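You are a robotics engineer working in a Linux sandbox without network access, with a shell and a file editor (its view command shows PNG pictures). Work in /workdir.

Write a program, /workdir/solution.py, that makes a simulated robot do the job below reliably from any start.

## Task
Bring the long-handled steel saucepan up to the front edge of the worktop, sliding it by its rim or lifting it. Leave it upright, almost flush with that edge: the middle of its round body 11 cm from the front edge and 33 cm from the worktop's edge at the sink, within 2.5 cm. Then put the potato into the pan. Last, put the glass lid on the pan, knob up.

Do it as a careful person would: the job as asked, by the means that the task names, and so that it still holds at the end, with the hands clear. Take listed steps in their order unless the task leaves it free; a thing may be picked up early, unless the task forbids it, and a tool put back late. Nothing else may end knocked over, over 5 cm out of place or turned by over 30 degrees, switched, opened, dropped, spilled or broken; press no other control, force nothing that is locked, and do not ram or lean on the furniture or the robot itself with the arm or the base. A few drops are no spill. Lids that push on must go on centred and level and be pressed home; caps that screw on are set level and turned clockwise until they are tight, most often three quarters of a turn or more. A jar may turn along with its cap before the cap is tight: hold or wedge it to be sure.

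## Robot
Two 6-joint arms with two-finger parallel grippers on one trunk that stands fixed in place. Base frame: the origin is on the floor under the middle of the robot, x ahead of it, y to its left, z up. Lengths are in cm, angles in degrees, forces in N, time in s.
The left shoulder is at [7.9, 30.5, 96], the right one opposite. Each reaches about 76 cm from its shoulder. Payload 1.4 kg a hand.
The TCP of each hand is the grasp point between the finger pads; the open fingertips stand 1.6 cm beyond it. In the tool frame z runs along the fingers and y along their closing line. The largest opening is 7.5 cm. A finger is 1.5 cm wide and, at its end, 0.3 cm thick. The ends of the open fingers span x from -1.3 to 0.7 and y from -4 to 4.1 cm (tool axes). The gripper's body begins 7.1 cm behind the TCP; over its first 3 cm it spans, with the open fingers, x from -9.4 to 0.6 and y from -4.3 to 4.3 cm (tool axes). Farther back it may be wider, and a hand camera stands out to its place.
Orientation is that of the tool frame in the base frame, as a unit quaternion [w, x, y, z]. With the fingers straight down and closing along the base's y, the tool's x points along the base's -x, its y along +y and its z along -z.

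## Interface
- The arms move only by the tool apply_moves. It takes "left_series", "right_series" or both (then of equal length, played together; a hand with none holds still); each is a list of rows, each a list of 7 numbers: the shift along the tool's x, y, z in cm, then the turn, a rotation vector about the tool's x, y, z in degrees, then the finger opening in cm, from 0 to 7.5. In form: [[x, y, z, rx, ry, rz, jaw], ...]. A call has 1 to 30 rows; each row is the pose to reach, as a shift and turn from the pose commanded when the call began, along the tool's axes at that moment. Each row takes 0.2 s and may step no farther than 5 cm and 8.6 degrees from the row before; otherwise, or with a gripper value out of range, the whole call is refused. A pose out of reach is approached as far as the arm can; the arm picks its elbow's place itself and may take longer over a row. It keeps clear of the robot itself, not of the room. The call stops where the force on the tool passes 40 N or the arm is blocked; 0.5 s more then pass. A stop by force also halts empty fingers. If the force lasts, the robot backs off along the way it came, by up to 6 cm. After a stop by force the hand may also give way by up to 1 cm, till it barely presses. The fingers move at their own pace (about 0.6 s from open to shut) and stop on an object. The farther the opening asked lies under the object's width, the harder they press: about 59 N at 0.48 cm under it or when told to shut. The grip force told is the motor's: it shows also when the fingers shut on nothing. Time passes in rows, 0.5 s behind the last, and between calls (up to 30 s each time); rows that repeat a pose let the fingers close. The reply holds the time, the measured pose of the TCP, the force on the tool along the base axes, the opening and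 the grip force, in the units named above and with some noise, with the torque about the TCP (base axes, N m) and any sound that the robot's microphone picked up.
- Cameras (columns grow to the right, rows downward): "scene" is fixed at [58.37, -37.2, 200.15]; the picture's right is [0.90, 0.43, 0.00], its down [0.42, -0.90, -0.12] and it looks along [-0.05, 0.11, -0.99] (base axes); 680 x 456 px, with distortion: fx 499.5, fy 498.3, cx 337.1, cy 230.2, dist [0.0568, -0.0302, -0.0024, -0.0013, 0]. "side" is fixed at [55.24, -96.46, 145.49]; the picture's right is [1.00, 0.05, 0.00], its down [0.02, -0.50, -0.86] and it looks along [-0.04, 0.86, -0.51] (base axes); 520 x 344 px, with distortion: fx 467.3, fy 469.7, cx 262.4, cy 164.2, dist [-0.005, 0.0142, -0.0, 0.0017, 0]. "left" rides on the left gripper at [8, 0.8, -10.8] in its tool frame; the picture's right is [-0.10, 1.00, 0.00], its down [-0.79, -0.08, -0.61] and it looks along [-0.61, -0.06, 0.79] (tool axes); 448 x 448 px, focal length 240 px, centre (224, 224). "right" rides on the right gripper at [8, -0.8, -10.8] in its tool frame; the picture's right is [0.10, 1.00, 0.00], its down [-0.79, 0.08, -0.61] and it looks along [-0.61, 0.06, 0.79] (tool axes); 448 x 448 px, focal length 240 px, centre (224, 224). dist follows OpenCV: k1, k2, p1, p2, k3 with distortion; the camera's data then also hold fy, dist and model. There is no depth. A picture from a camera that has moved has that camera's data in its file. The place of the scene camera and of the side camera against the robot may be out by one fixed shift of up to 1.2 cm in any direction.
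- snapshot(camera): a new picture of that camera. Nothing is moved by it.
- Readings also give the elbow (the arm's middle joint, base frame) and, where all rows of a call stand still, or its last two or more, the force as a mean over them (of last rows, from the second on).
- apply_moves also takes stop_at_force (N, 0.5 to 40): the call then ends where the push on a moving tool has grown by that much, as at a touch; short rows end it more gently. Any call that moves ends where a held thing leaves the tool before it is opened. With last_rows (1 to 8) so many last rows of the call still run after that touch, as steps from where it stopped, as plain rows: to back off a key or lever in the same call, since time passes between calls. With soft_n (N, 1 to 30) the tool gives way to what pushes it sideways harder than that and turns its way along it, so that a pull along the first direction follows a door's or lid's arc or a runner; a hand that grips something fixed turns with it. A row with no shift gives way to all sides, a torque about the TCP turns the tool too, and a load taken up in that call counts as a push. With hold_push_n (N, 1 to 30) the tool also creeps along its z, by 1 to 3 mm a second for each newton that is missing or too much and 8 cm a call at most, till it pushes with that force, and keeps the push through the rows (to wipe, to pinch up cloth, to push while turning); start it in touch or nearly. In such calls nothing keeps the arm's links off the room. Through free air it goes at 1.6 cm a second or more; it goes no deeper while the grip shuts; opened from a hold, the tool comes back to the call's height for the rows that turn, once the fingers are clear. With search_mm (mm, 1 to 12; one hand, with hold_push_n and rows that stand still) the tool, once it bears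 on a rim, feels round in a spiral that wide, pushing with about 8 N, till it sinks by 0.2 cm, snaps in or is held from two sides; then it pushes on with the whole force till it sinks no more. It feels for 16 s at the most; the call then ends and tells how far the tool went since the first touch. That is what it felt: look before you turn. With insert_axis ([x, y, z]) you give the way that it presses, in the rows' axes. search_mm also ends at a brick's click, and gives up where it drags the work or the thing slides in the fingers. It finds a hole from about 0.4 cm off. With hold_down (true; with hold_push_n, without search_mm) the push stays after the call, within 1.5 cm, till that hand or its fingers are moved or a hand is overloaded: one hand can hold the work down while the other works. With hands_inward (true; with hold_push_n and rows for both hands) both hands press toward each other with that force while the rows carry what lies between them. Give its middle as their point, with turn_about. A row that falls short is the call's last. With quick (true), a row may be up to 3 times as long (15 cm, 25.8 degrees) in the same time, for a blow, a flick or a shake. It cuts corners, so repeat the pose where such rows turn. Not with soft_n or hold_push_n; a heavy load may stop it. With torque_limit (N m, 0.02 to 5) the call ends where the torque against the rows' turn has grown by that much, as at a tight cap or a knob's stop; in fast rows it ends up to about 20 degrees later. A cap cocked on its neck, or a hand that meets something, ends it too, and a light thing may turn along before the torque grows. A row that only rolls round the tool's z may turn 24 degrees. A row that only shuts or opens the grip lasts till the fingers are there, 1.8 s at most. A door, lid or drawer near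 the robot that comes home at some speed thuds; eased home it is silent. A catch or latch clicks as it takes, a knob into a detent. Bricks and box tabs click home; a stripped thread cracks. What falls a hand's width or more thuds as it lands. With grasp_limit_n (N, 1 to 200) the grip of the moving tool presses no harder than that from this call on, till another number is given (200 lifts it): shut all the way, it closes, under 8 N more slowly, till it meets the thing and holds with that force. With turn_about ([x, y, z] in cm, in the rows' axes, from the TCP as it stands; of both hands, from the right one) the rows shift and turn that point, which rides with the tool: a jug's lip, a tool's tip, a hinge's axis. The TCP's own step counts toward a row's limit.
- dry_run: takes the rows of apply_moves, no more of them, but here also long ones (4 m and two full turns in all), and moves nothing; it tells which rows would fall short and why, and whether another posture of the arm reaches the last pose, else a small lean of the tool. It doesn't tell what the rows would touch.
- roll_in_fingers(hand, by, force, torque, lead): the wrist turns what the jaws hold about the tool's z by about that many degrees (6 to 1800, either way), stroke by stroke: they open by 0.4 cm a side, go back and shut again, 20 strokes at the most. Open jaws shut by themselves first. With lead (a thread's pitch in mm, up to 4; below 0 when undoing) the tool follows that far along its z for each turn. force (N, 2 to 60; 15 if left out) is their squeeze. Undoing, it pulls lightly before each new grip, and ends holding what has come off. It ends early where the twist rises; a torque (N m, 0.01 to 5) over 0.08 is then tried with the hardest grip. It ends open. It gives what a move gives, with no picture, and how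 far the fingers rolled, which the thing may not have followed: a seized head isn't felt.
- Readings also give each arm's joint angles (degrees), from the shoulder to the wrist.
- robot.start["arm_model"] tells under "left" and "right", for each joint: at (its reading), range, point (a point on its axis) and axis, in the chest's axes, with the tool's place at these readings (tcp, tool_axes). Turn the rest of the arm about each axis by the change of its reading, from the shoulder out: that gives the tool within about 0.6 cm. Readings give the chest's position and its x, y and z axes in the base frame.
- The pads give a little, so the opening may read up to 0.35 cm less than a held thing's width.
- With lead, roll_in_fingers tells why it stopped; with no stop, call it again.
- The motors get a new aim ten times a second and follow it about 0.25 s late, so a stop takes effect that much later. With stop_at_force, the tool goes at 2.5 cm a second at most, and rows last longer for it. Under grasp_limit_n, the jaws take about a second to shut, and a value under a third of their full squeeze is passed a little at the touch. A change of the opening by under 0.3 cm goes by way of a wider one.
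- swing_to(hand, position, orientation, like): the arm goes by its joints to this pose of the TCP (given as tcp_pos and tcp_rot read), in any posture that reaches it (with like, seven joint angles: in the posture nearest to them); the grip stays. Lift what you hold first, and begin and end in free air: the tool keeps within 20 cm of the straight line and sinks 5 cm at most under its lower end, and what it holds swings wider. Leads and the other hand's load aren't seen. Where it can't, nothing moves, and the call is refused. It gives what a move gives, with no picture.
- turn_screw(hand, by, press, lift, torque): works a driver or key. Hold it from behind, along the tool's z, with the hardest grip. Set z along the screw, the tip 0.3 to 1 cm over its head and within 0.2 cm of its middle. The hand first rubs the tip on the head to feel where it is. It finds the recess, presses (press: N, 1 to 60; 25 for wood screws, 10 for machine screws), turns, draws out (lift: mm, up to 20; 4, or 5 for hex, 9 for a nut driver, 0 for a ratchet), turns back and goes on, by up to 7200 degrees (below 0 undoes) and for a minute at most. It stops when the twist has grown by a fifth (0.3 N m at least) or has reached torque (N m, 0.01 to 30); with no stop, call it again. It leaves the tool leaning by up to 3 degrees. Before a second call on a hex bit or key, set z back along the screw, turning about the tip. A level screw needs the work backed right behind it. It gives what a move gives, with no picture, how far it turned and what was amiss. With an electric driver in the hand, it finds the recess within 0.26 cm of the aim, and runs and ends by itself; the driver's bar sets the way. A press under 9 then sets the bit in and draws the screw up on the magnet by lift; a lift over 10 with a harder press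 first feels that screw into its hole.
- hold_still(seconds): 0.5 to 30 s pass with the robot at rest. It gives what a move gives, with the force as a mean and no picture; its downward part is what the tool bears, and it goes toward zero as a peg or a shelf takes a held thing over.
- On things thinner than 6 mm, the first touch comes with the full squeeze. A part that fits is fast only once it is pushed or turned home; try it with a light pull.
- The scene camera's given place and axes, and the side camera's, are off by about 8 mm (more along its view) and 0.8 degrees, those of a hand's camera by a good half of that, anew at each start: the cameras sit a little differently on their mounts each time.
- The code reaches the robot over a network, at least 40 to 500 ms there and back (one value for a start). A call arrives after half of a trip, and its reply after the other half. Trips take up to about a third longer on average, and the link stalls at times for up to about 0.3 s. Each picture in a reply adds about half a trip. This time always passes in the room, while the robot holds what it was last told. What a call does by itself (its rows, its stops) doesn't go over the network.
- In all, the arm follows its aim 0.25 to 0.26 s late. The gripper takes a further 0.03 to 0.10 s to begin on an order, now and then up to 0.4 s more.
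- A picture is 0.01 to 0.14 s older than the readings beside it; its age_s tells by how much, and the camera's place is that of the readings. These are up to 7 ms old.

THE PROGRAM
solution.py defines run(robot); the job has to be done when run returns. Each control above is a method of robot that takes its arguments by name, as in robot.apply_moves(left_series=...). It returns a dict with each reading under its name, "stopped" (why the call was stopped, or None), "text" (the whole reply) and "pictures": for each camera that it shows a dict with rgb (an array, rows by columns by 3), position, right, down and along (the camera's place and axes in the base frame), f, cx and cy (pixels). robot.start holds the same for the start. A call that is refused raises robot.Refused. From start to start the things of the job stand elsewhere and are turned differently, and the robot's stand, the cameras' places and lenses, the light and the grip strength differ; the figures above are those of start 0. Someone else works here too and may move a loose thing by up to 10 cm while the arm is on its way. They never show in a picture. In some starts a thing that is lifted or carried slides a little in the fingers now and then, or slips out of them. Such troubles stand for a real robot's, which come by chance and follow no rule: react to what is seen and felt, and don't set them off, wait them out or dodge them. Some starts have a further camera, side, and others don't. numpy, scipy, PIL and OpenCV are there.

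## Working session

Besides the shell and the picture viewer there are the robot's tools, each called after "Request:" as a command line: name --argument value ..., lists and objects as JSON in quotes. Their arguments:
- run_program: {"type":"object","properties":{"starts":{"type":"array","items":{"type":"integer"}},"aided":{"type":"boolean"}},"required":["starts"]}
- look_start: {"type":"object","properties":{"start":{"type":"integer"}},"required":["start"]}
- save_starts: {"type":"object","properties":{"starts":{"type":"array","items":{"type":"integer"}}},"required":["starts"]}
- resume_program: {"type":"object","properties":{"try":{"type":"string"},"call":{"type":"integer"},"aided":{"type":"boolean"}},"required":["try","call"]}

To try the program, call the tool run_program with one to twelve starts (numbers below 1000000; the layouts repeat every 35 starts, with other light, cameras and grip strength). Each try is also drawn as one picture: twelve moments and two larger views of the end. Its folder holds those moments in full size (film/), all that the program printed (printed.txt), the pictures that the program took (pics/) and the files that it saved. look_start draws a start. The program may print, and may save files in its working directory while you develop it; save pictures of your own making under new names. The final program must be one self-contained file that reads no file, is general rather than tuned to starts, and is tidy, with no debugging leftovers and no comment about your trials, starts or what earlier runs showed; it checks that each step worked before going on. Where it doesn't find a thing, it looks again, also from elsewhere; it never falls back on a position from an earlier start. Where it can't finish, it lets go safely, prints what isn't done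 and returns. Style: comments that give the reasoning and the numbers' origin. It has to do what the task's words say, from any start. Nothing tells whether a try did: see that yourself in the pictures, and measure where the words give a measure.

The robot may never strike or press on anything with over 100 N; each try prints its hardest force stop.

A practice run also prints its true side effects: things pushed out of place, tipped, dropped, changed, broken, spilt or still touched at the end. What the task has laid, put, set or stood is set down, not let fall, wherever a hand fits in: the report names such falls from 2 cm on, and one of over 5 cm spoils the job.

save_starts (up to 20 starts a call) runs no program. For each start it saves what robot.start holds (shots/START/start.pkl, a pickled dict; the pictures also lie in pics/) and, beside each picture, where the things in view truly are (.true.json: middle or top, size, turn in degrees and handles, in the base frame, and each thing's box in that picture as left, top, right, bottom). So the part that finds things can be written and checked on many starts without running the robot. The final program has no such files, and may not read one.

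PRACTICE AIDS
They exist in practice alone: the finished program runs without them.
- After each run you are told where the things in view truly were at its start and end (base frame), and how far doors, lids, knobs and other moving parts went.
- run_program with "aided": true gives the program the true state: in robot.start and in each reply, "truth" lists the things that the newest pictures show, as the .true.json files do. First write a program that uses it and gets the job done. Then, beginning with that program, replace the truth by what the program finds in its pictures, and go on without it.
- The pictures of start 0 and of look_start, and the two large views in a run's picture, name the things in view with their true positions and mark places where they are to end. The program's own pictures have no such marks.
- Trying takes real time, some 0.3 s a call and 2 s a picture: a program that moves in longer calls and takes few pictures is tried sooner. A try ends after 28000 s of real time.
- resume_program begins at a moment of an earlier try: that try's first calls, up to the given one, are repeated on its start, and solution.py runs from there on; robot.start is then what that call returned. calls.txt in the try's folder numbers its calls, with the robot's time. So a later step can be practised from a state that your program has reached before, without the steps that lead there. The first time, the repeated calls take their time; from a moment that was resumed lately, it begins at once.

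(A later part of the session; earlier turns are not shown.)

View /workdir/dev/v1.png

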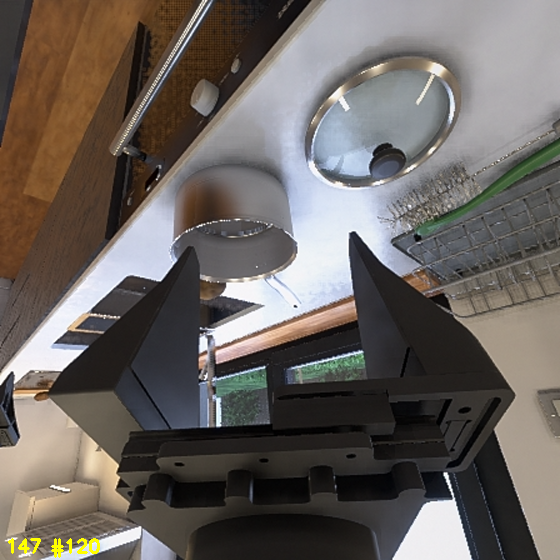

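```bash
cd /workdir/dev; wc -l p?_*.py tail.py; cat mk.sh; cat p0_head.py p1_vis.py
```

```text
  103 p0_head.py
  321 p1_vis.py
  174 p2_arm.py
  189 p3_plan.py
  411 p4_job.py
   29 tail.py
 1227 total
cd /workdir/dev; cat p?_*.py tail.py > sol.py; cp sol.py ../solution.py
"""Slide the saucepan to the worktop's front edge, put the potato in it and put the lid on.

The fixed scene camera tells where things lie against the worktop's edges. It is good to
2 or 3 cm against the robot, so every grip and every set-down is aimed with the hand's own
camera. After each step the arms move out of view and a new look decides the next step; a
slip, or a thing that someone has moved, thus simply leads to the step that mends it.

Lengths are in cm and angles in degrees, in the base frame unless said otherwise.
"""
import itertools
from collections import namedtuple

import cv2
import numpy as np
from scipy.spatial.transform import Rotation

# Sizes of the things, as measured on them.
TOP = 90.0                  # height of the worktop
RIM_Z = TOP + 9.4           # the pan's rim
FLOOR_Z = TOP + 0.5         # the pan's inner floor
PAN_R, WALL_R = 8.9, 8.4    # the pan's flared rim and its wall
HANDLE_END = 25.5           # from the middle of the pan's body
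LID_R = 9.0
KNOB_H = 5.2                # middle of the knob's head over the lid's foot
SEAT_DEPTH = 0.75           # a seated lid's foot lies this far under the rim
POTATO = np.array([9.1, 6.6, 5.3])

# The task's place for the pan: from the front edge and from the edge at the sink.
FROM_FRONT, FROM_SINK = 11.0, 33.0

OPEN = 7.5                          # the fingers' largest opening
CAMERA = np.array([8, 0, -10.8])    # a hand's camera, in the tool frame
UP = np.array([0.0, 0.0, 1.0])


class Setback(Exception):
    """A step did not work out; the hands can still get clear and try again."""


# ---------------------------------------------------------------- geometry

def unit(heading):
    return np.array([np.cos(np.radians(heading)), np.sin(np.radians(heading)), 0.0])


def bearing(v):
    return np.degrees(np.arctan2(v[1], v[0]))


def wrap(angle):
    return (angle + 180) % 360 - 180


def at(p, z):
    return np.array([p[0], p[1], z], float)


def length(v):
    return np.linalg.norm(v, axis=-1)


def apart(a, b):
    """Distance as seen from above."""
    return length((a - b)[..., :2])


def turn(vector):
    return Rotation.from_rotvec(vector, degrees=True).as_matrix()


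def turn_vector(matrix):
    return Rotation.from_matrix(matrix).as_rotvec(degrees=True)


def turn_onto(a, b):
    """The least turn that takes the direction a to the direction b."""
    return Rotation.align_vectors([b], [a])[0].as_matrix()


def angle_between(a, b):
    return np.degrees(np.arctan2(length(np.cross(a, b)), a @ b))


def tool(heading, tilt, roll=0):
    """Tool axes with the fingers tilted from straight down toward a heading."""
    return Rotation.from_euler("ZYZ", [heading, 180 - tilt, -roll], degrees=True).as_matrix()


def to_segment(points, a, b):
    t = np.clip((points - a) @ (b - a) / max((b - a) @ (b - a), 1e-9), 0, 1)
    return length(points - a - np.multiply.outer(t, b - a))


def grid(xs, ys):
    return np.array([(x, y, 0) for x in xs for y in ys], float)


def around(point, reach):
    """A level square of places to search."""
    steps = np.arange(-reach, reach + 0.1, 0.5)
    return point + grid(steps, steps)


# ---------------------------------------------------------------- pictures

Fit = namedtuple("Fit", "point axes score", defaults=[np.eye(3), 0])


class View:
    """A picture with its camera. Pixels are complex numbers: column + row * 1j.

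    A hand's picture has a pivot, the TCP: the readings are nearly right there, but the hand
    is truly turned some degrees about it.
    """

    def __init__(self, picture, pivot=None):
        self.rgb = np.asarray(picture["rgb"], np.float32)
        self.eye = np.array(picture["position"], float)
        self.axes = np.array([picture["right"], picture["down"], picture["along"]], float)
        self.lens = np.array([[picture["f"], 0, picture["cx"] - 0.5],
                              [0, picture.get("fy", picture["f"]), picture["cy"] - 0.5],
                              [0, 0, 1]])
        self.dist = np.array(picture.get("dist", np.zeros(5)), float)
        self.pivot = pivot
        self.blurs = (1.5, 0.7) if pivot is None else (6, 3, 1.5, 0.7)

        # Edges as squared complex gradients, which drops their sign: steel is now lighter,
        # now darker than what lies behind it. Only what stands out from the gradients
        # round it counts, so that a faint sharp edge outweighs a strong soft shadow.
        log = cv2.GaussianBlur(np.log(self.rgb + 25), (0, 0), 0.6)
        square = (((cv2.Scharr(log, -1, 1, 0) + 1j * cv2.Scharr(log, -1, 0, 1)) / 32) ** 2).mean(2)
        size = np.abs(square).astype(np.float32) + 1e-9
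        nearby = cv2.GaussianBlur(size, (0, 0), 1.5)
        grain = 0.012 ** 2
        self.sharp = square / size * np.maximum(size - nearby, 0) / (nearby + grain)
        self.fields = {}

    def project(self, points):
        local = (points - self.eye) @ self.axes.T
        depth = np.maximum(local[..., 2], 0.1)
        x, y = local[..., 0] / depth, local[..., 1] / depth
        if self.dist.any():
            k1, k2, p1, p2, k3 = self.dist
            r = np.minimum(x * x + y * y, 1.5)    # the polynomial folds back outside the picture
            gain = 1 + r * (k1 + r * (k2 + r * k3))
            x, y = (x * gain + 2 * p1 * x * y + p2 * (r + 2 * x * x),
                    y * gain + p1 * (r + 2 * y * y) + 2 * p2 * x * y)
        return self.lens[0, 0] * x + self.lens[0, 2] + 1j * (self.lens[1, 1] * y + self.lens[1, 2])

    def sample(self, image, points):
        """The image's values at a 2-D array of points; NaN outside the picture."""
        px = self.project(points).astype(np.complex64)
        return cv2.remap(image, px.real.copy(), px.imag.copy(), cv2.INTER_LINEAR,
                         borderValue=(np.nan,) * 4)

    def erase(self, outline, found):
        """Forget the edges of a thing, so that they aren't taken for those of another."""
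        rows = outline((self.eye - found.point) @ found.axes)
        ends = (self.project((rows[:, :3] + d * rows[:, 3:]) @ found.axes.T + found.point)
                for d in (-0.6, 0.6))
        keep = np.ones(self.sharp.shape, np.uint8)
        for a, b in zip(*ends):
            cv2.line(keep, (round(a.real), round(a.imag)), (round(b.real), round(b.imag)), 0, 7)
        self.sharp, self.fields = self.sharp * keep, {}

    def support(self, points, tangents, blur):
        """About 1 where an edge runs along the tangent within blur pixels, about 0 elsewhere."""
        if blur not in self.fields:
            planes = np.dstack([self.sharp.real, self.sharp.imag]).astype(np.float32)
            planes = cv2.GaussianBlur(planes, (0, 0), blur) * np.float32(1.25 * np.hypot(blur, 0.7))
            planes = cv2.resize(planes, None, fx=3, fy=3, interpolation=cv2.INTER_CUBIC)
            field = planes[..., 0] + 1j * planes[..., 1]
            field[[0, -1]] = field[:, [0, -1]] = 0
            self.fields[blur] = field / np.maximum(1, np.abs(field) / 1.2)
        field = self.fields[blur]
        px = self.project(points)
        along = self.project(points + 0.05 * tangents) - px
        columns = np.clip(3 * px.real + 1.5, 0, field.shape[1] - 1).astype(int)
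        rows = np.clip(3 * px.imag + 1.5, 0, field.shape[0] - 1).astype(int)
        return -(field[rows, columns] * np.conj(along) / (along + 1e-9)).real


# An outline gives the edges that a thing shows to an eye, as rows of point and tangent,
# all in the thing's own frame. Radii and heights were measured in close-up pictures.

def hoop(eye, radius, z, count, part="all", tube=0.0):
    """A level circle, or with tube the silhouette of a rounded one."""
    a = np.arange(count) * 2 * np.pi / count
    points = np.c_[radius * np.cos(a), radius * np.sin(a), np.full(count, z)]
    tangents = np.c_[-np.sin(a), np.cos(a), np.zeros(count)]
    sight = eye - points
    outward = np.cross(tangents, sight)
    rows = np.c_[points + tube * outward / length(outward)[:, None], tangents]
    near = (sight * points)[:, :2].sum(1) > 0
    through_rim = length((points - sight * z / max(eye[2] - z, 0.1))[:, :2]) < PAN_R - 0.15
    return rows[{"all": slice(None), "near": near, "far": ~near, "inside": through_rim}[part]]


def pan_outline(eye):
    """Rim, floor, foot and the wall's two flanks; the origin is the middle of the rim."""
    half = np.arccos(min(8.49 / length(eye[:2]), 1))
    sides = np.radians(bearing(eye)) + np.array([-half, half] if half else [])
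    flanks = [[8.49 * np.cos(a), 8.49 * np.sin(a), z, 0, 0, 1] for a in sides for z in range(-8, -1)]
    return np.vstack([hoop(eye, 8.85, -0.05, 64), hoop(eye, 8.33, -0.62, 48, "inside"),
                      hoop(eye, 8.11, -8.89, 40, "inside"), hoop(eye, 8.04, -9.21, 32, "near"),
                      np.reshape(flanks, (-1, 6))])


def lid_outline(eye):
    """Steel ring, stem and knob; the origin is the middle of the lid's foot."""
    return np.vstack([hoop(eye, 9.0, 0.75, 48, "near"), hoop(eye, 8.95, 1.12, 48),
                      hoop(eye, 8.22, 1.38, 48), hoop(eye, 7.9, 1.08, 48, "far"),
                      hoop(eye, 1.15, 3.17, 16, "near"), hoop(eye, 1.42, KNOB_H, 32, tube=0.62)])


def finger_outline(_eye):
    """The silhouette of the fully open fingers, in the tool frame."""
    corners = np.array([(-3.6, 3.77, -3), (-0.5, 3.77, 1.65), (0.6, 3.77, 1.65), (0.6, 4.09, 1.65),
                        (0.6, 4.4, -0.25), (0.6, 4.98, -2), (0.6, 6.24, -5)])
    rows = []
    for a, b in zip(corners, corners[1:]):
        count = int(np.clip(length(b - a) / 0.3, 2, 10))
        rows += [[*(a + (b - a) * (i + 0.5) / count), *(b - a) / length(b - a)] for i in range(count)]
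    return np.vstack([rows, np.array(rows) * [1, -1, 1, 1, -1, 1]])


def fit(view, outline, guess, spread, tilt, axes=np.eye(3), seed=0):
    """Lay an outline on the picture's edges, by differential evolution from coarse to fine.

    spread (cm) and tilt (degrees) are the standard deviations of the guess.
    """
    rng = np.random.default_rng(seed)
    lever = np.zeros(3) if view.pivot is None else guess - view.pivot

    def poses(genes):
        turns = genes[:, 3:] * tilt
        points = guess + genes[:, :3] * spread + np.cross(np.radians(turns), lever)
        return points, turn(turns * [1, 1, 0]) @ axes

    def rate(genes, rows, blur):
        points, frames = poses(genes)
        # Seen edge-on, hoops shrink to a line that any straight edge would bear out. No
        # camera is brought within 3 cm of their plane, so such poses don't count.
        height = abs(((view.eye - points) * frames[..., 2]).sum(1))
        frames = frames.transpose(0, 2, 1)
        support = view.support(rows[:, :3] @ frames + points[:, None], rows[:, 3:] @ frames, blur)
        return support.mean(1) * np.clip(height - 2.5, 0, 1) - 0.003 * (genes ** 2).sum(1)

    size = 40 if view.pivot is None else 100
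    genes = rng.normal(size=(25 * size, 6))
    best = Fit(guess, axes)
    for blur in view.blurs:
        rows = outline((view.eye - best.point) @ best.axes)
        scores = rate(genes, rows, blur)
        keep = np.argsort(-scores)[:size]
        genes, scores = genes[keep], scores[keep]
        for _ in range(25):
            a, b = rng.integers(size, size=(2, size))
            leaders = np.argsort(-scores)[rng.integers(size // 5, size=size)]
            step = rng.uniform(0.3, 1, (size, 1)) * (genes[leaders] - genes + genes[a] - genes[b])
            young = genes + step + rng.normal(size=genes.shape) * 0.003 * blur
            young_scores = rate(young, rows, blur)
            better = young_scores > scores
            genes[better], scores[better] = young[better], young_scores[better]
        points, frames = poses(genes)
        best = Fit(points[scores.argmax()], frames[scores.argmax()], scores.max())
    return best


def search(view, outline, places, axes=np.eye(3)):
    """Fits of a thing at the four most likely of these places, the best first."""
    rows = outline((view.eye - places.mean(0)) @ axes)[::2]
    points, tangents = rows[:, :3] @ axes.T, rows[:, 3:] @ axes.T
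    scores = view.support(points + places[:, None], tangents, view.blurs[0]).mean(1)
    spread, tilt = ([0.7, 0.7, 0], 0) if view.pivot is None else (1.5, 3)
    fits = []
    for _ in range(4):
        place = places[scores.argmax()]
        scores[apart(places, place) < 3] = -1
        fits.append(fit(view, outline, place, spread, tilt, axes))
    return sorted(fits, key=lambda found: -found.score)


def locate(view, outline, guess, reach=0, least=0.25):
    """Fit a thing at a guess in a hand's picture, else within reach of it; None if it isn't there.

    Neighbouring hoops can be mistaken for each other, so the best of three fits is taken,
    from tight to loose. A thing in full view scores 0.4 to 0.7, chance edges under 0.15.
    """
    fits = [fit(view, outline, guess.point, spread, 3 * spread, guess.axes, seed)
            for seed, spread in enumerate((0.4, 0.7, 1.2))]
    if reach and max(found.score for found in fits) < 0.4:
        fits += search(view, outline, around(guess.point, reach), guess.axes)
    best = max(fits, key=lambda found: found.score)
    note("  locate", outline.__name__, best.point, turn_vector(best.axes), np.array([f.score for f in fits]), "guess", guess.point)  #DEV
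    show(view, outline, best)  #DEV
    return best if best.score > least else None


def levelled(view, found):
    """Where a thing known to stand level truly is, and the turn that the hand's readings lack."""
    error = turn_onto(found.axes[:, 2], UP)
    pivot = found.point if view.pivot is None else view.pivot
    return pivot + error @ (found.point - pivot), error


def expected(view, point, error):
    """The reverse: how a level thing at this point appears to a hand with that error."""
    return Fit(view.pivot + (point - view.pivot) @ error, error.T)


def find_pan_and_lid(view, places, may_be_covered):
    """Fits of the pan and the lid over these places on the worktop, each or None.

    Each fits the other's outline about two thirds as well as its own, so they are chosen
    as a pair: side by side, else the lid on the pan.
    """
    pans = [pan for pan in search(view, pan_outline, places + (RIM_Z - TOP) * UP) if pan.score > 0.2]
    lids = [lid for lid in search(view, lid_outline, places) if lid.score > 0.27]
    pairs = [(pan, lid) for pan in pans for lid in lids if apart(pan.point, lid.point) > 15]
    note("  scores", np.array([f.score for f in pans]), np.array([f.score for f in lids]))  #DEV
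    if may_be_covered and pans and not pairs:
        lid = search(view, lid_outline, around(pans[0].point - SEAT_DEPTH * UP, 7))[0]
        note("  on pan", lid.score)  #DEV
        if lid.score > max([0.83 * pans[0].score] + [other.score for other in lids]):
            pairs = [(pans[0], lid)]
    pairs = pairs or [(pan, None) for pan in pans] + [(None, lid) for lid in lids] + [(None, None)]
    return max(pairs, key=lambda pair: sum(found.score for found in pair if found))


def find_handle(view, pan):
    """Heading of the handle: where two edges about 2 cm apart run straight out from the rim."""
    shape = np.array([(r, side, -1.0) for r in np.arange(11, 24.5, 0.5) for side in (-0.9, 0.9)])
    headings = np.arange(-180, 180)
    frames = (pan.axes @ turn(np.outer(headings, UP))).transpose(0, 2, 1)
    return headings[view.support(shape @ frames + pan.point, frames[:, :1], 1.5).mean(1).argmax()]


def find_corner(view):
    """Where the front edge meets the line of the sink's edge, and the worktop's heading.

    Both are straight steps from the pale worktop to something with little blue in it: the
    wooden floor, the dark sink. The pale side must be 4 cm wide, which rules out the
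    dishwasher's handle, and about as pale as the worktop, which rules out the colander.
    """
    blue = np.log(view.rgb[..., 2] + 25)
    ahead = view.sample(blue, grid(range(45, 80, 2), range(-40, 60, 2))[None] + TOP * UP)
    blue = np.maximum(blue, np.nanpercentile(ahead, 70) - 0.7)

    def steps(origin, inward, offsets, along, span):
        points = origin + offsets[:, None, None] * inward + span[None, :, None] * along
        dark, *pale = (view.sample(blue, points + d * inward) for d in (-0.3, 0.3, 1.5, 2.8, 4))
        return np.tanh(np.nan_to_num(np.min(pale, axis=0) - dark).clip(0) / 0.5).mean(1)

    xs, ys, origin = np.arange(15, 60, 0.2), np.arange(-80, 30, 0.2), TOP * UP
    fronts = {heading: steps(origin, unit(heading), xs, unit(heading + 90), np.arange(-70, 70))
              for heading in np.arange(-5, 5.1, 0.25)}
    heading = max(fronts, key=lambda h: fronts[h].max())
    origin = origin + xs[fronts[heading].argmax()] * unit(heading)
    sink = steps(origin, unit(heading + 90), ys, unit(heading), np.arange(9, 44, 0.5))
    DEBUG.update(front=fronts[heading], sink=sink)  #DEV
    if fronts[heading].max() < 0.1 or sink.max() < 0.15:
        return None
    # Checked against measured distances, the steps in the picture lie this far off the edges.
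    return origin + ys[sink.argmax()] * unit(heading + 90) - [0.45, -0.6, 0], heading


def find_potato(view, places):
    """The potato's middle and heading, if one of the places shows a brown patch of its size."""
    log = np.log(cv2.GaussianBlur(view.rgb, (0, 0), 0.8) + 8)
    pale = (log.min(2) >= np.percentile(log.min(2), 70)) & (view.rgb.max(2) < 250)
    log -= np.median(log[pale], axis=0) if pale.any() else 0    # the worktop is the white card
    red, green, blue = log.transpose(2, 0, 1)
    yellow = (red + green) / 2 - blue
    brown = np.clip(yellow, 0, 0.45) * (abs(red - green - 0.3) < 0.3)    # not red, not green

    def discs(middles, radii, count):
        """Circles round each middle, square to the line of sight."""
        sight = (middles - view.eye) / length(middles - view.eye)[:, None]
        u = np.cross(view.axes[1], sight)
        u /= length(u)[:, None]
        a = np.arange(count)[:, None] * 2 * np.pi / count
        spokes = u[:, None] * np.cos(a) + np.cross(sight, u)[:, None] * np.sin(a)
        return [middles[:, None] + radius * spokes for radius in radii]

    inner, outer = (view.sample(brown, disc) for disc in discs(places, (1.9, 5.7), 16))
    contrast = np.nan_to_num(inner).mean(1) - np.nan_to_num(outer, nan=0.3).mean(1)
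    if contrast.max() < 0.14:
        return None
    middle = places[contrast.argmax()]

    # The outline is the closed path round the middle along which yellow falls and blue
    # rises most, found by dynamic programming over three laps.
    radii = np.arange(1.8, 6.2, 0.06)
    jump = 0.012 * np.subtract.outer(radii, radii) ** 2 / 0.06 ** 2
    for _ in range(2):
        points = np.concatenate(discs(middle[None], radii, 72)).transpose(1, 0, 2)
        change = np.gradient(view.sample(blue - 2 * yellow, points), axis=1)
        gain = np.tanh(np.nan_to_num(change) / 0.3)
        total, trail = np.zeros(len(radii)), []
        for spoke in np.tile(gain, (3, 1)):
            trail.append((total - jump).argmax(1))
            total = (total - jump).max(1) + spoke
        path = [total.argmax()]
        for back in trail[:0:-1]:
            path.append(back[path[-1]])
        border = points[np.arange(72), path[::-1][72:144]]
        wedges = length(np.cross(border - middle, np.roll(border, 1, 0) - middle))
        ray = np.average(border + np.roll(border, 1, 0) + middle, 0, wedges) / 3 - view.eye
        middle = view.eye + ray * (middle[2] - view.eye[2]) / ray[2]
    if not 22 < wedges.sum() / 2 < 62:    # it shows 27 cm2 end on and 50 cm2 from above
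        return None

    # Seen aslant, its height stretches the outline away from the camera; take that out.
    rays = border - view.eye
    flat = (rays[:, :2] / rays[:, 2:] * (middle[2] - view.eye[2])).astype(np.float32)
    m = cv2.moments(flat)
    slant = complex(*ray[:2]) / ray[2] * POTATO[2] / 4
    heading = np.angle(complex(m["mu20"] - m["mu02"], 2 * m["mu11"]) / m["m00"] - slant ** 2, True) / 2
    DEBUG.update(border=border, contrast=contrast.max(), area=wedges.sum() / 2)  #DEV
    return middle, heading


DEBUG = {}  #DEV
```

```bash
cd /workdir/dev; cat p2_arm.py p3_plan.py
```

```text
# ---------------------------------------------------------------- arms

# What a hand carries: its radius, the least opening that means it is still there, the grip
# as it was taken (TCP and tool axes, with the thing standing on the worktop) and, for the
# lid, its axis in the tool frame.
Load = namedtuple("Load", "name radius least_width point axes axis", defaults=[None])

TRAVEL_Z = TOP + 19    # hand and hand camera pass over the covered pan at this height


class Arm:
    def __init__(self, robot, side):
        self.robot, self.side, self.readings = robot, side, robot.start
        self.jaw, self.load = OPEN, None
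        self.aim = self.point, self.axes    # the commanded pose, which the soft joints trail
        self.finger_fits = []

        # The arm is a turntable, three joints in one upright plane, and a wrist that swings
        # sideways and rolls. Its sizes and limits come from the robot's own model.
        model = robot.start["arm_model"][side]
        chest = np.array(robot.start["chest position"])
        joints, last_axis = np.array(model["point"]) + chest, np.array(model["axis"][6])
        tcp, axes = np.array(model["tcp"]) + chest, np.array(model["tool_axes"]).T
        wrist = joints[6] + last_axis * ((joints[5] - joints[6]) @ last_axis)
        self.base = at(joints[0], joints[1][2])
        self.shoulder_out = length(joints[1] - self.base)
        self.wrist = (wrist - tcp) @ axes
        self.links = length([joints[3] - joints[1], joints[4] - joints[3], wrist - joints[4]])
        used = [1, 3, 4, 5, 6]
        zeros = np.array(model["at"])[used] - self.joint_angles(tcp, axes)
        self.limits = np.array(model["range"])[used] - zeros[:, None]
        self.limits[3:] -= self.limits[3:].mean(axis=1, keepdims=True)
        self.limits[1, 0] = 20    # a straighter elbow can't correct its reach

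    @property
    def point(self):
        return np.array(self.readings[self.side + "_tcp_pos"])

    @property
    def axes(self):
        return Rotation.from_quat(np.roll(self.readings[self.side + "_tcp_rot"], -1)).as_matrix()

    @property
    def width(self):
        return self.readings[self.side + "_gripper_width"]

    def toward(self, point):
        return bearing(point - self.base)

    def joint_angles(self, point, axes):
        """Shoulder, elbow and the wrist's pitch, swing and roll for a pose."""
        wrist, fingers = point + axes @ self.wrist - self.base, axes[:, 2]
        ahead, left = unit(bearing(wrist)), unit(bearing(wrist) + 90)
        pitch = np.arctan2(fingers @ ahead, fingers[2]) % (2 * np.pi)
        upper, fore, last = self.links
        out = wrist @ ahead - self.shoulder_out - last * np.sin(pitch)
        up = wrist[2] - last * np.cos(pitch)
        cosine = (out ** 2 + up ** 2 - upper ** 2 - fore ** 2) / (2 * upper * fore)
        elbow = np.arccos(np.clip(cosine, -1, 1))
        shoulder = np.arctan2(out, up) - np.arctan2(fore * np.sin(elbow), upper + fore * np.cos(elbow))
        unrolled = ahead * np.cos(pitch) - UP * np.sin(pitch)
        return np.degrees([shoulder, elbow, pitch - shoulder - elbow,
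                           np.arcsin(np.clip(fingers @ left, -1, 1)),
                           np.arctan2(axes[:, 1] @ unrolled, axes[:, 0] @ unrolled)])

    def slack(self, point, axes):
        """Degrees left to the nearest joint limit; below 0 the pose is out of reach."""
        angles = self.joint_angles(point, axes)
        return min((angles - self.limits[:, 0]).min(), (self.limits[:, 1] - angles).min())

    def leaned(self, point, axes):
        """These axes, leaned outward just enough: high or far, the hand can't point down."""
        hinge = unit(self.toward(point) - 90)
        leans = (turn(hinge * lean) @ axes for lean in range(0, 80, 2))
        return next((lean for lean in leans if self.slack(point, lean) > 3), axes)

    def play(self, rows, aim=None, **options):
        """Every motion passes here, so a lost load or a stop is never overlooked."""
        options[self.side + "_series"] = np.array(rows, float).tolist()
        self.readings = self.robot.apply_moves(**options)
        self.aim = (self.point, self.axes) if self.readings["stopped"] else aim or self.aim
        if self.load and self.width < self.load.least_width:
            name, self.load = self.load.name, None
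            raise Setback(f"the {name} slipped out of the fingers")
        if self.readings["stopped"]:
            raise Setback(self.readings["stopped"])

    def move(self, point, axes=None, step=3.0):
        """Change the commanded pose by what the measured one lacks, so sag stays made up for."""
        axes = self.axes if axes is None else axes
        roll = self.joint_angles(self.point, self.axes)[4] - self.joint_angles(point, axes)[4]
        if abs(roll) > 150:    # the shorter way round may lead through the wrist's stop
            self.move(self.point, self.axes @ turn([0, 0, np.sign(roll) * 90]))
        shift, change = point - self.point, axes @ self.axes.T
        aim_point, aim_axes = self.aim
        lag = aim_point - self.point, self.axes.T @ aim_axes
        row = np.r_[shift @ aim_axes, turn_vector(change) @ aim_axes]
        count = max(length(row[:3]) / step, length(row[3:]) / min(7, 3 * step))
        count = int(np.clip(np.ceil(count), 1, 30))
        rows = [[*row * (i + 1) / count, self.jaw] for i in range(count)]
        try:  #DEV
            self.play(rows, (aim_point + shift, change @ aim_axes))  #DEV>
        finally:  #DEV
            note("   ", self.side[0], "to", point, "err", self.point - point, turn_vector(self.axes @ (self.axes if axes is None else axes).T), "lag", self.aim[0] - self.point, "F", self.readings[self.side + "_wrist_force"], "w", self.width, self.readings["stopped"] or "", [v for k, v in self.readings.items() if "out of reach" in k or "sound" in k or "heard" in k] or "")  #DEV
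        if "out of reach" in self.readings["text"]:    # the command then ends where the arm did
            self.aim = self.point + lag[0], self.axes @ lag[1]

    def settle(self, point, axes, step=3.0, within=0.2):
        """Go to a pose in free air, and take out what friction and load leave undone."""
        for _ in range(4):
            self.move(point, axes, step)
            if length(self.point - point) < within and length(turn_vector(axes @ self.axes.T)) < 6 * within:
                return
        if length(self.point - point) > within + 1:
            raise Setback(f"the {self.side} hand does not get to its place")

    def reach_in(self, point, axes, step):
        """Go down to a pose and tell if it was reached.

        Friction leaves the hand up to 2 cm short, which the next move takes out. A hand that
        is short by more, or still is after that, has landed on something and isn't pushed on.
        """
        self.move(point, axes, step)
        for within, short in ((0.25, 3), (0.5, 1.2)):
            if length(self.point - point) > within and self.point[2] < point[2] + short:
                self.move(point, axes)
        return length(self.point - point) < 1

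    def rise(self, z):
        if z > self.point[2] + 1:
            self.move(at(self.point, z), self.leaned(at(self.point, z), self.axes))

    def travel(self, point, axes):
        """With an empty hand: up, across and down."""
        above = at(point, max(TRAVEL_Z, point[2]))
        self.rise(TRAVEL_Z)
        self.move(above, self.leaned(above, axes))
        self.settle(point, self.leaned(point, axes), within=0.5)

    def grip(self, force):
        self.jaw = 0
        self.play([[0] * 7] * 4, grasp_limit_n=force)
        note("    grip", self.width, self.readings[self.side + "_grip_force"], self.point)  #DEV
        return self.width

    def release(self, opening=OPEN):
        self.jaw, self.load = opening, None
        self.play([[0] * 6 + [opening]] * 3)
        note("    open", self.width, self.point, [v for k, v in self.readings.items() if "sound" in k or "heard" in k] or "")  #DEV

    def park(self):
        """Up and out to the robot's side, where the arm hides nothing from the scene camera."""
        heading = 55 if self.side == "left" else -55
        place = at(self.base + 30 * unit(heading), TRAVEL_Z)
        if length(self.point - place) > 3:
            self.rise(TOP + 11)
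            self.rise(TRAVEL_Z)
            self.jaw = OPEN
            self.move(place, tool(heading, 35))
            self.aim = self.point, self.axes

    def look(self):
        """A view from the hand's camera, put right on its mount by where it sees the fingers."""
        view = View(self.robot.snapshot(camera=self.side)["pictures"][self.side], self.point)
        if self.width > OPEN - 0.15 and len(self.finger_fits) < 3:
            found = fit(view, finger_outline, self.point, 0.4, 0.3, self.axes)
            self.finger_fits.append((found.score, *(found.point - self.point) @ self.axes))
            note("  fingers", np.array(self.finger_fits[-1]))  #DEV
        score, *offset = max(self.finger_fits, default=(0, 0, 0, 0))
        if score > 0.35:
            view.eye -= self.axes @ offset
        return view


# ---------------------------------------------------------------- choosing grips
#
# Each planner tries a range of poses. Their merit rises with the slack in the joints and
# the hand's clearance, up to what the arm's errors call for, and falls with the hand's tilt.

PINCH_DEPTH = 1.4    # the TCP under the rim: past its flare, on the straight wall


class Things(namedtuple("Things", "goal pan handle potato potato_heading lid")):
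    """pan is the middle of its rim, potato its middle, lid the middle of its foot."""

    @property
    def filled(self):
        return apart(self.potato, self.pan) < WALL_R

    @property
    def covered(self):
        return self.lid[2] > (TOP + RIM_Z) / 2

    def in_pans_way(self, point, radius):
        return to_segment(point[..., :2], self.pan[:2], self.goal[:2]) < PAN_R + radius

    def potato_to_handle(self):
        end = self.pan + HANDLE_END * unit(self.handle)
        return to_segment(self.potato[:2], self.pan[:2], end[:2])


def clearance(point, axes, jaw, things, touching=None):
    """The least gap between the hand, taken as a set of balls, and what it is not to touch."""
    h = jaw / 2
    sides = [(-0.3, h + 0.2, 1, 0.6), (-0.6, h + 0.4, -1, 0.8), (-0.4, h + 0.9, -3.5, 1),
             (-2.2, h + 0.7, -3.5, 1), (-0.4, h + 1.8, -6.2, 1), (-4, h + 1.5, -6.2, 1),
             (-0.9, 2.8, -8.6, 1.5), (-4.4, 2.8, -8.6, 1.5), (-7.9, 2.8, -8.6, 1.5)]
    middle = [(-0.9, 0, -8.6, 1.5), (-7.9, 0, -8.6, 1.5), (-4.4, 0, -13, 3.5), (-4.4, 0, -18, 4.5),
              (2, 0, -11.5, 1), (4.5, 0, -11.2, 1.2), (8.3, 0, -11.2, 2.4)]    # body, wrist, camera
    balls = np.vstack([sides, np.array(sides) * [1, -1, 1, 1], middle])
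    points, fingers = point + balls[:, :3] @ axes.T, balls[:, 2] > -5
    z = points[:, 2]

    def over_disc(middle, radius, top):
        return np.hypot((apart(points, middle) - radius).clip(0), (z - top).clip(0))

    wall = np.hypot(apart(points, things.pan) - 8.55, (z - RIM_Z).clip(0)) - 0.35
    along = unit(things.handle)
    gaps = [np.where(fingers, np.inf, z - TOP),
            np.where(fingers & (touching == "pan"), np.inf, wall),
            to_segment(points, things.pan + PAN_R * along - UP, things.pan + 24.5 * along - UP) - 1.2]
    if touching != "potato":
        gaps.append(over_disc(things.potato, 1.9, things.potato[2]) - POTATO[2] / 2)
    if touching != "lid":
        gaps += [over_disc(things.lid, LID_R, things.lid[2] + 2.5), over_disc(things.lid, 2, things.lid[2] + 5.8)]
    return (np.min(gaps, axis=0) - balls[:, 3]).min()


def best_of(options, what):
    """Options are tuples that begin with their merit."""
    if not options:
        raise Setback(f"neither arm reaches {what}")
    return max(options, key=lambda option: option[0])[1:]


def slid(things, point, axes, swing, part):
    """The pose of a hand on the pan, and the things, that part of the way to the goal."""
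    turned = turn(UP * swing * part)
    pan = things.pan + at(things.goal - things.pan, 0) * part
    there = things._replace(pan=pan, handle=things.handle + swing * part)
    return pan + turned @ (point - things.pan), turned @ axes, there


def slide_margins(arm, point, axes, things):
    """Slack in the joints, with room to rise off the rim, and the hand's clearance."""
    slack = min(arm.slack(point, axes), arm.slack(point + 4 * UP, axes) + 5)
    return slack, clearance(point, axes, 5, things, "pan") if slack > 5 else 0


def plan_slide(arms, things):
    """An arm, its pinch on the rim and the pan's turn on the way; empty if it is too far off.

    Far out the hand can't point down, so it straddles the wall and is tilted along it. The
    turn takes the handle away from the potato. A pull along the wall makes the pan swivel
    in the pinch and lag by 2 cm, so the slide should end square to the wall.
    """
    options = []
    way = at(things.goal - things.pan, 0)
    swing_cost = 0.04 if length(way) > 12 else 0.15
    for arm, side, off, tilt in itertools.product(arms, (1, -1), range(-20, 91, 10), range(10, 76, 5)):
        heading = arm.toward(things.pan) + side * off
        axes = tool(heading, tilt)
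        point = things.pan + WALL_R * unit(heading + 90 * side) - PINCH_DEPTH * UP
        if slide_margins(arm, point, axes, things)[1] < 0.5:
            continue
        for handle in {np.clip(things.handle, -90, 0), *range(-90, 1, 15)}:    # over free worktop
            swing = wrap(handle - things.handle)
            stages = [slid(things, point, axes, swing, part) for part in np.linspace(0, 1, 4)]
            slack, gap = np.min([slide_margins(arm, *stage) for stage in stages], axis=0)
            if gap > 0.5:
                along_wall = abs(unit(heading + swing) @ unit(bearing(way)))
                free = 0 if things.filled else min(stages[-1][2].potato_to_handle(), 15)
                merit = (0.3 * min(slack, 20) + 3 * min(gap, 2.5) + free
                         - 0.1 * tilt - swing_cost * abs(swing) - 8 * along_wall ** 2)
                options.append((merit, arm, point, axes, swing))
    return options and best_of(options, "the pan's rim")


def plan_draw(arm, things):
    """A pose with the half-open fingers laid over the pan's near rim, and a pull from there.

    The steeper they lie, the better they hook; they cross the rim 3 cm from their tips.
    """
    options = []
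    for off, tilt in itertools.product(range(-20, 21, 10), range(50, 81, 2)):
        heading = arm.toward(things.pan) + off
        axes, pull = tool(heading, tilt), -7 * unit(heading)
        point = things.pan - WALL_R * unit(heading) - axes @ [0.65, 0, -1.4]
        gap = min(clearance(point + way, axes, 4, things._replace(pan=things.pan + way), "pan")
                  for way in (0, pull))
        if arm.slack(point, axes) > -3 and gap > 0:
            options.append((min(gap, 2) - 0.2 * tilt - 0.02 * abs(off), point, axes, pull))
    return best_of(options, "the pan's rim")


def half_height(turned):
    """Half the potato's height, with its length along the first column of turned."""
    return length(turned[2] * POTATO) / 2


def plan_potato(arms, things, into_pan):
    """An arm, its axes for a grip across the potato, and its pose in the pan."""
    options = []
    lying = turn(UP * things.potato_heading)
    for arm in arms:
        picks, puts = [], []
        for flip, tilt, lean in itertools.product((0, 180), range(-30, 51, 5), range(-30, 31, 5)):
            axes = tool(things.potato_heading + flip, tilt) @ turn([lean, 0, 0])
            back = things.potato - 5 * axes[:, 2]
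            slack = min(arm.slack(things.potato, axes), arm.slack(back, axes) + 3)
            if slack > 6:
                gap = min(clearance(p, axes, OPEN, things, "potato") for p in (things.potato, back))
                if gap > -0.3:
                    picks.append((0.2 * min(slack, 15) + 3 * min(gap, 2) - 0.06 * abs(tilt) - 0.2 * abs(lean), axes))
        heading = arm.toward(things.pan)
        for tilt, roll, short in itertools.product(range(0, 41, 5), range(-60, 61, 30), (0, 1, 2)):
            axes = tool(heading, tilt, roll)
            point = at(things.pan, FLOOR_Z + POTATO[2] / 2) - short * unit(heading)
            slack = arm.slack(point + UP, axes)
            if slack > 4:
                gap = min(clearance(p, arm.leaned(p, axes), OPEN, things, "potato") for p in (point, point + 3 * UP))
                askew = np.degrees(abs(axes[2, 1]))
                puts.append((0.2 * min(slack, 12) + 5 * min(gap, 1.5) - 0.05 * tilt - 0.2 * askew - 0.3 * short,
                             -short * unit(heading), axes))
        if not into_pan:
            options += [(merit, arm, axes, None, None) for merit, axes in picks]
            continue
        for pick, put in itertools.product(picks, puts):
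            on_end = half_height(put[2] @ pick[1].T @ lying) - POTATO[2] / 2
            options.append((pick[0] + put[0] - 3 * on_end, arm, pick[1], put[1], put[2]))
    return best_of(options, "the potato")


def stand_off(axes):
    """From a lid on the pan back toward the camera, till it sees the whole rim through the glass."""
    way = axes @ CAMERA + (KNOB_H - 1) * UP
    return at(0.45 * way, max(0.45 * way[2], 3.2))


def plan_lid(arms, things, onto_pan):
    """An arm, and its axes at the knob where the lid is and where it goes, equally tilted.

    Beyond a tilt of 45 degrees the camera sinks toward the lid's plane and sees it poorly.
    """
    options = []
    knob, seat = things.lid + KNOB_H * UP, things.pan + (KNOB_H - SEAT_DEPTH) * UP
    for arm, tilt in itertools.product(arms, range(26, 63, 2)):
        ends = []
        for point in (knob, seat) if onto_pan else (knob,):
            choices = []
            for off in range(-60, 61, 15):
                axes = tool(arm.toward(point) + off, tilt)
                slack = min(arm.slack(point, axes), arm.slack(point + 2 * UP, axes))
                gap = clearance(point, axes, OPEN, things, "lid") if slack > 3 else 0
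                if gap > 0:
                    choices.append((0.3 * min(slack, 15) + 3 * min(gap, 2.5) - 0.01 * abs(off), axes))
            ends.append(max(choices, key=lambda choice: choice[0], default=None))
        if all(ends):
            merit = ends[0][0] + ends[-1][0] - 0.1 * tilt - 0.5 * max(tilt - 45, 0)
            options.append((merit, arm, ends[0][1], ends[-1][1]))
    return best_of(options, "the lid's knob")
```

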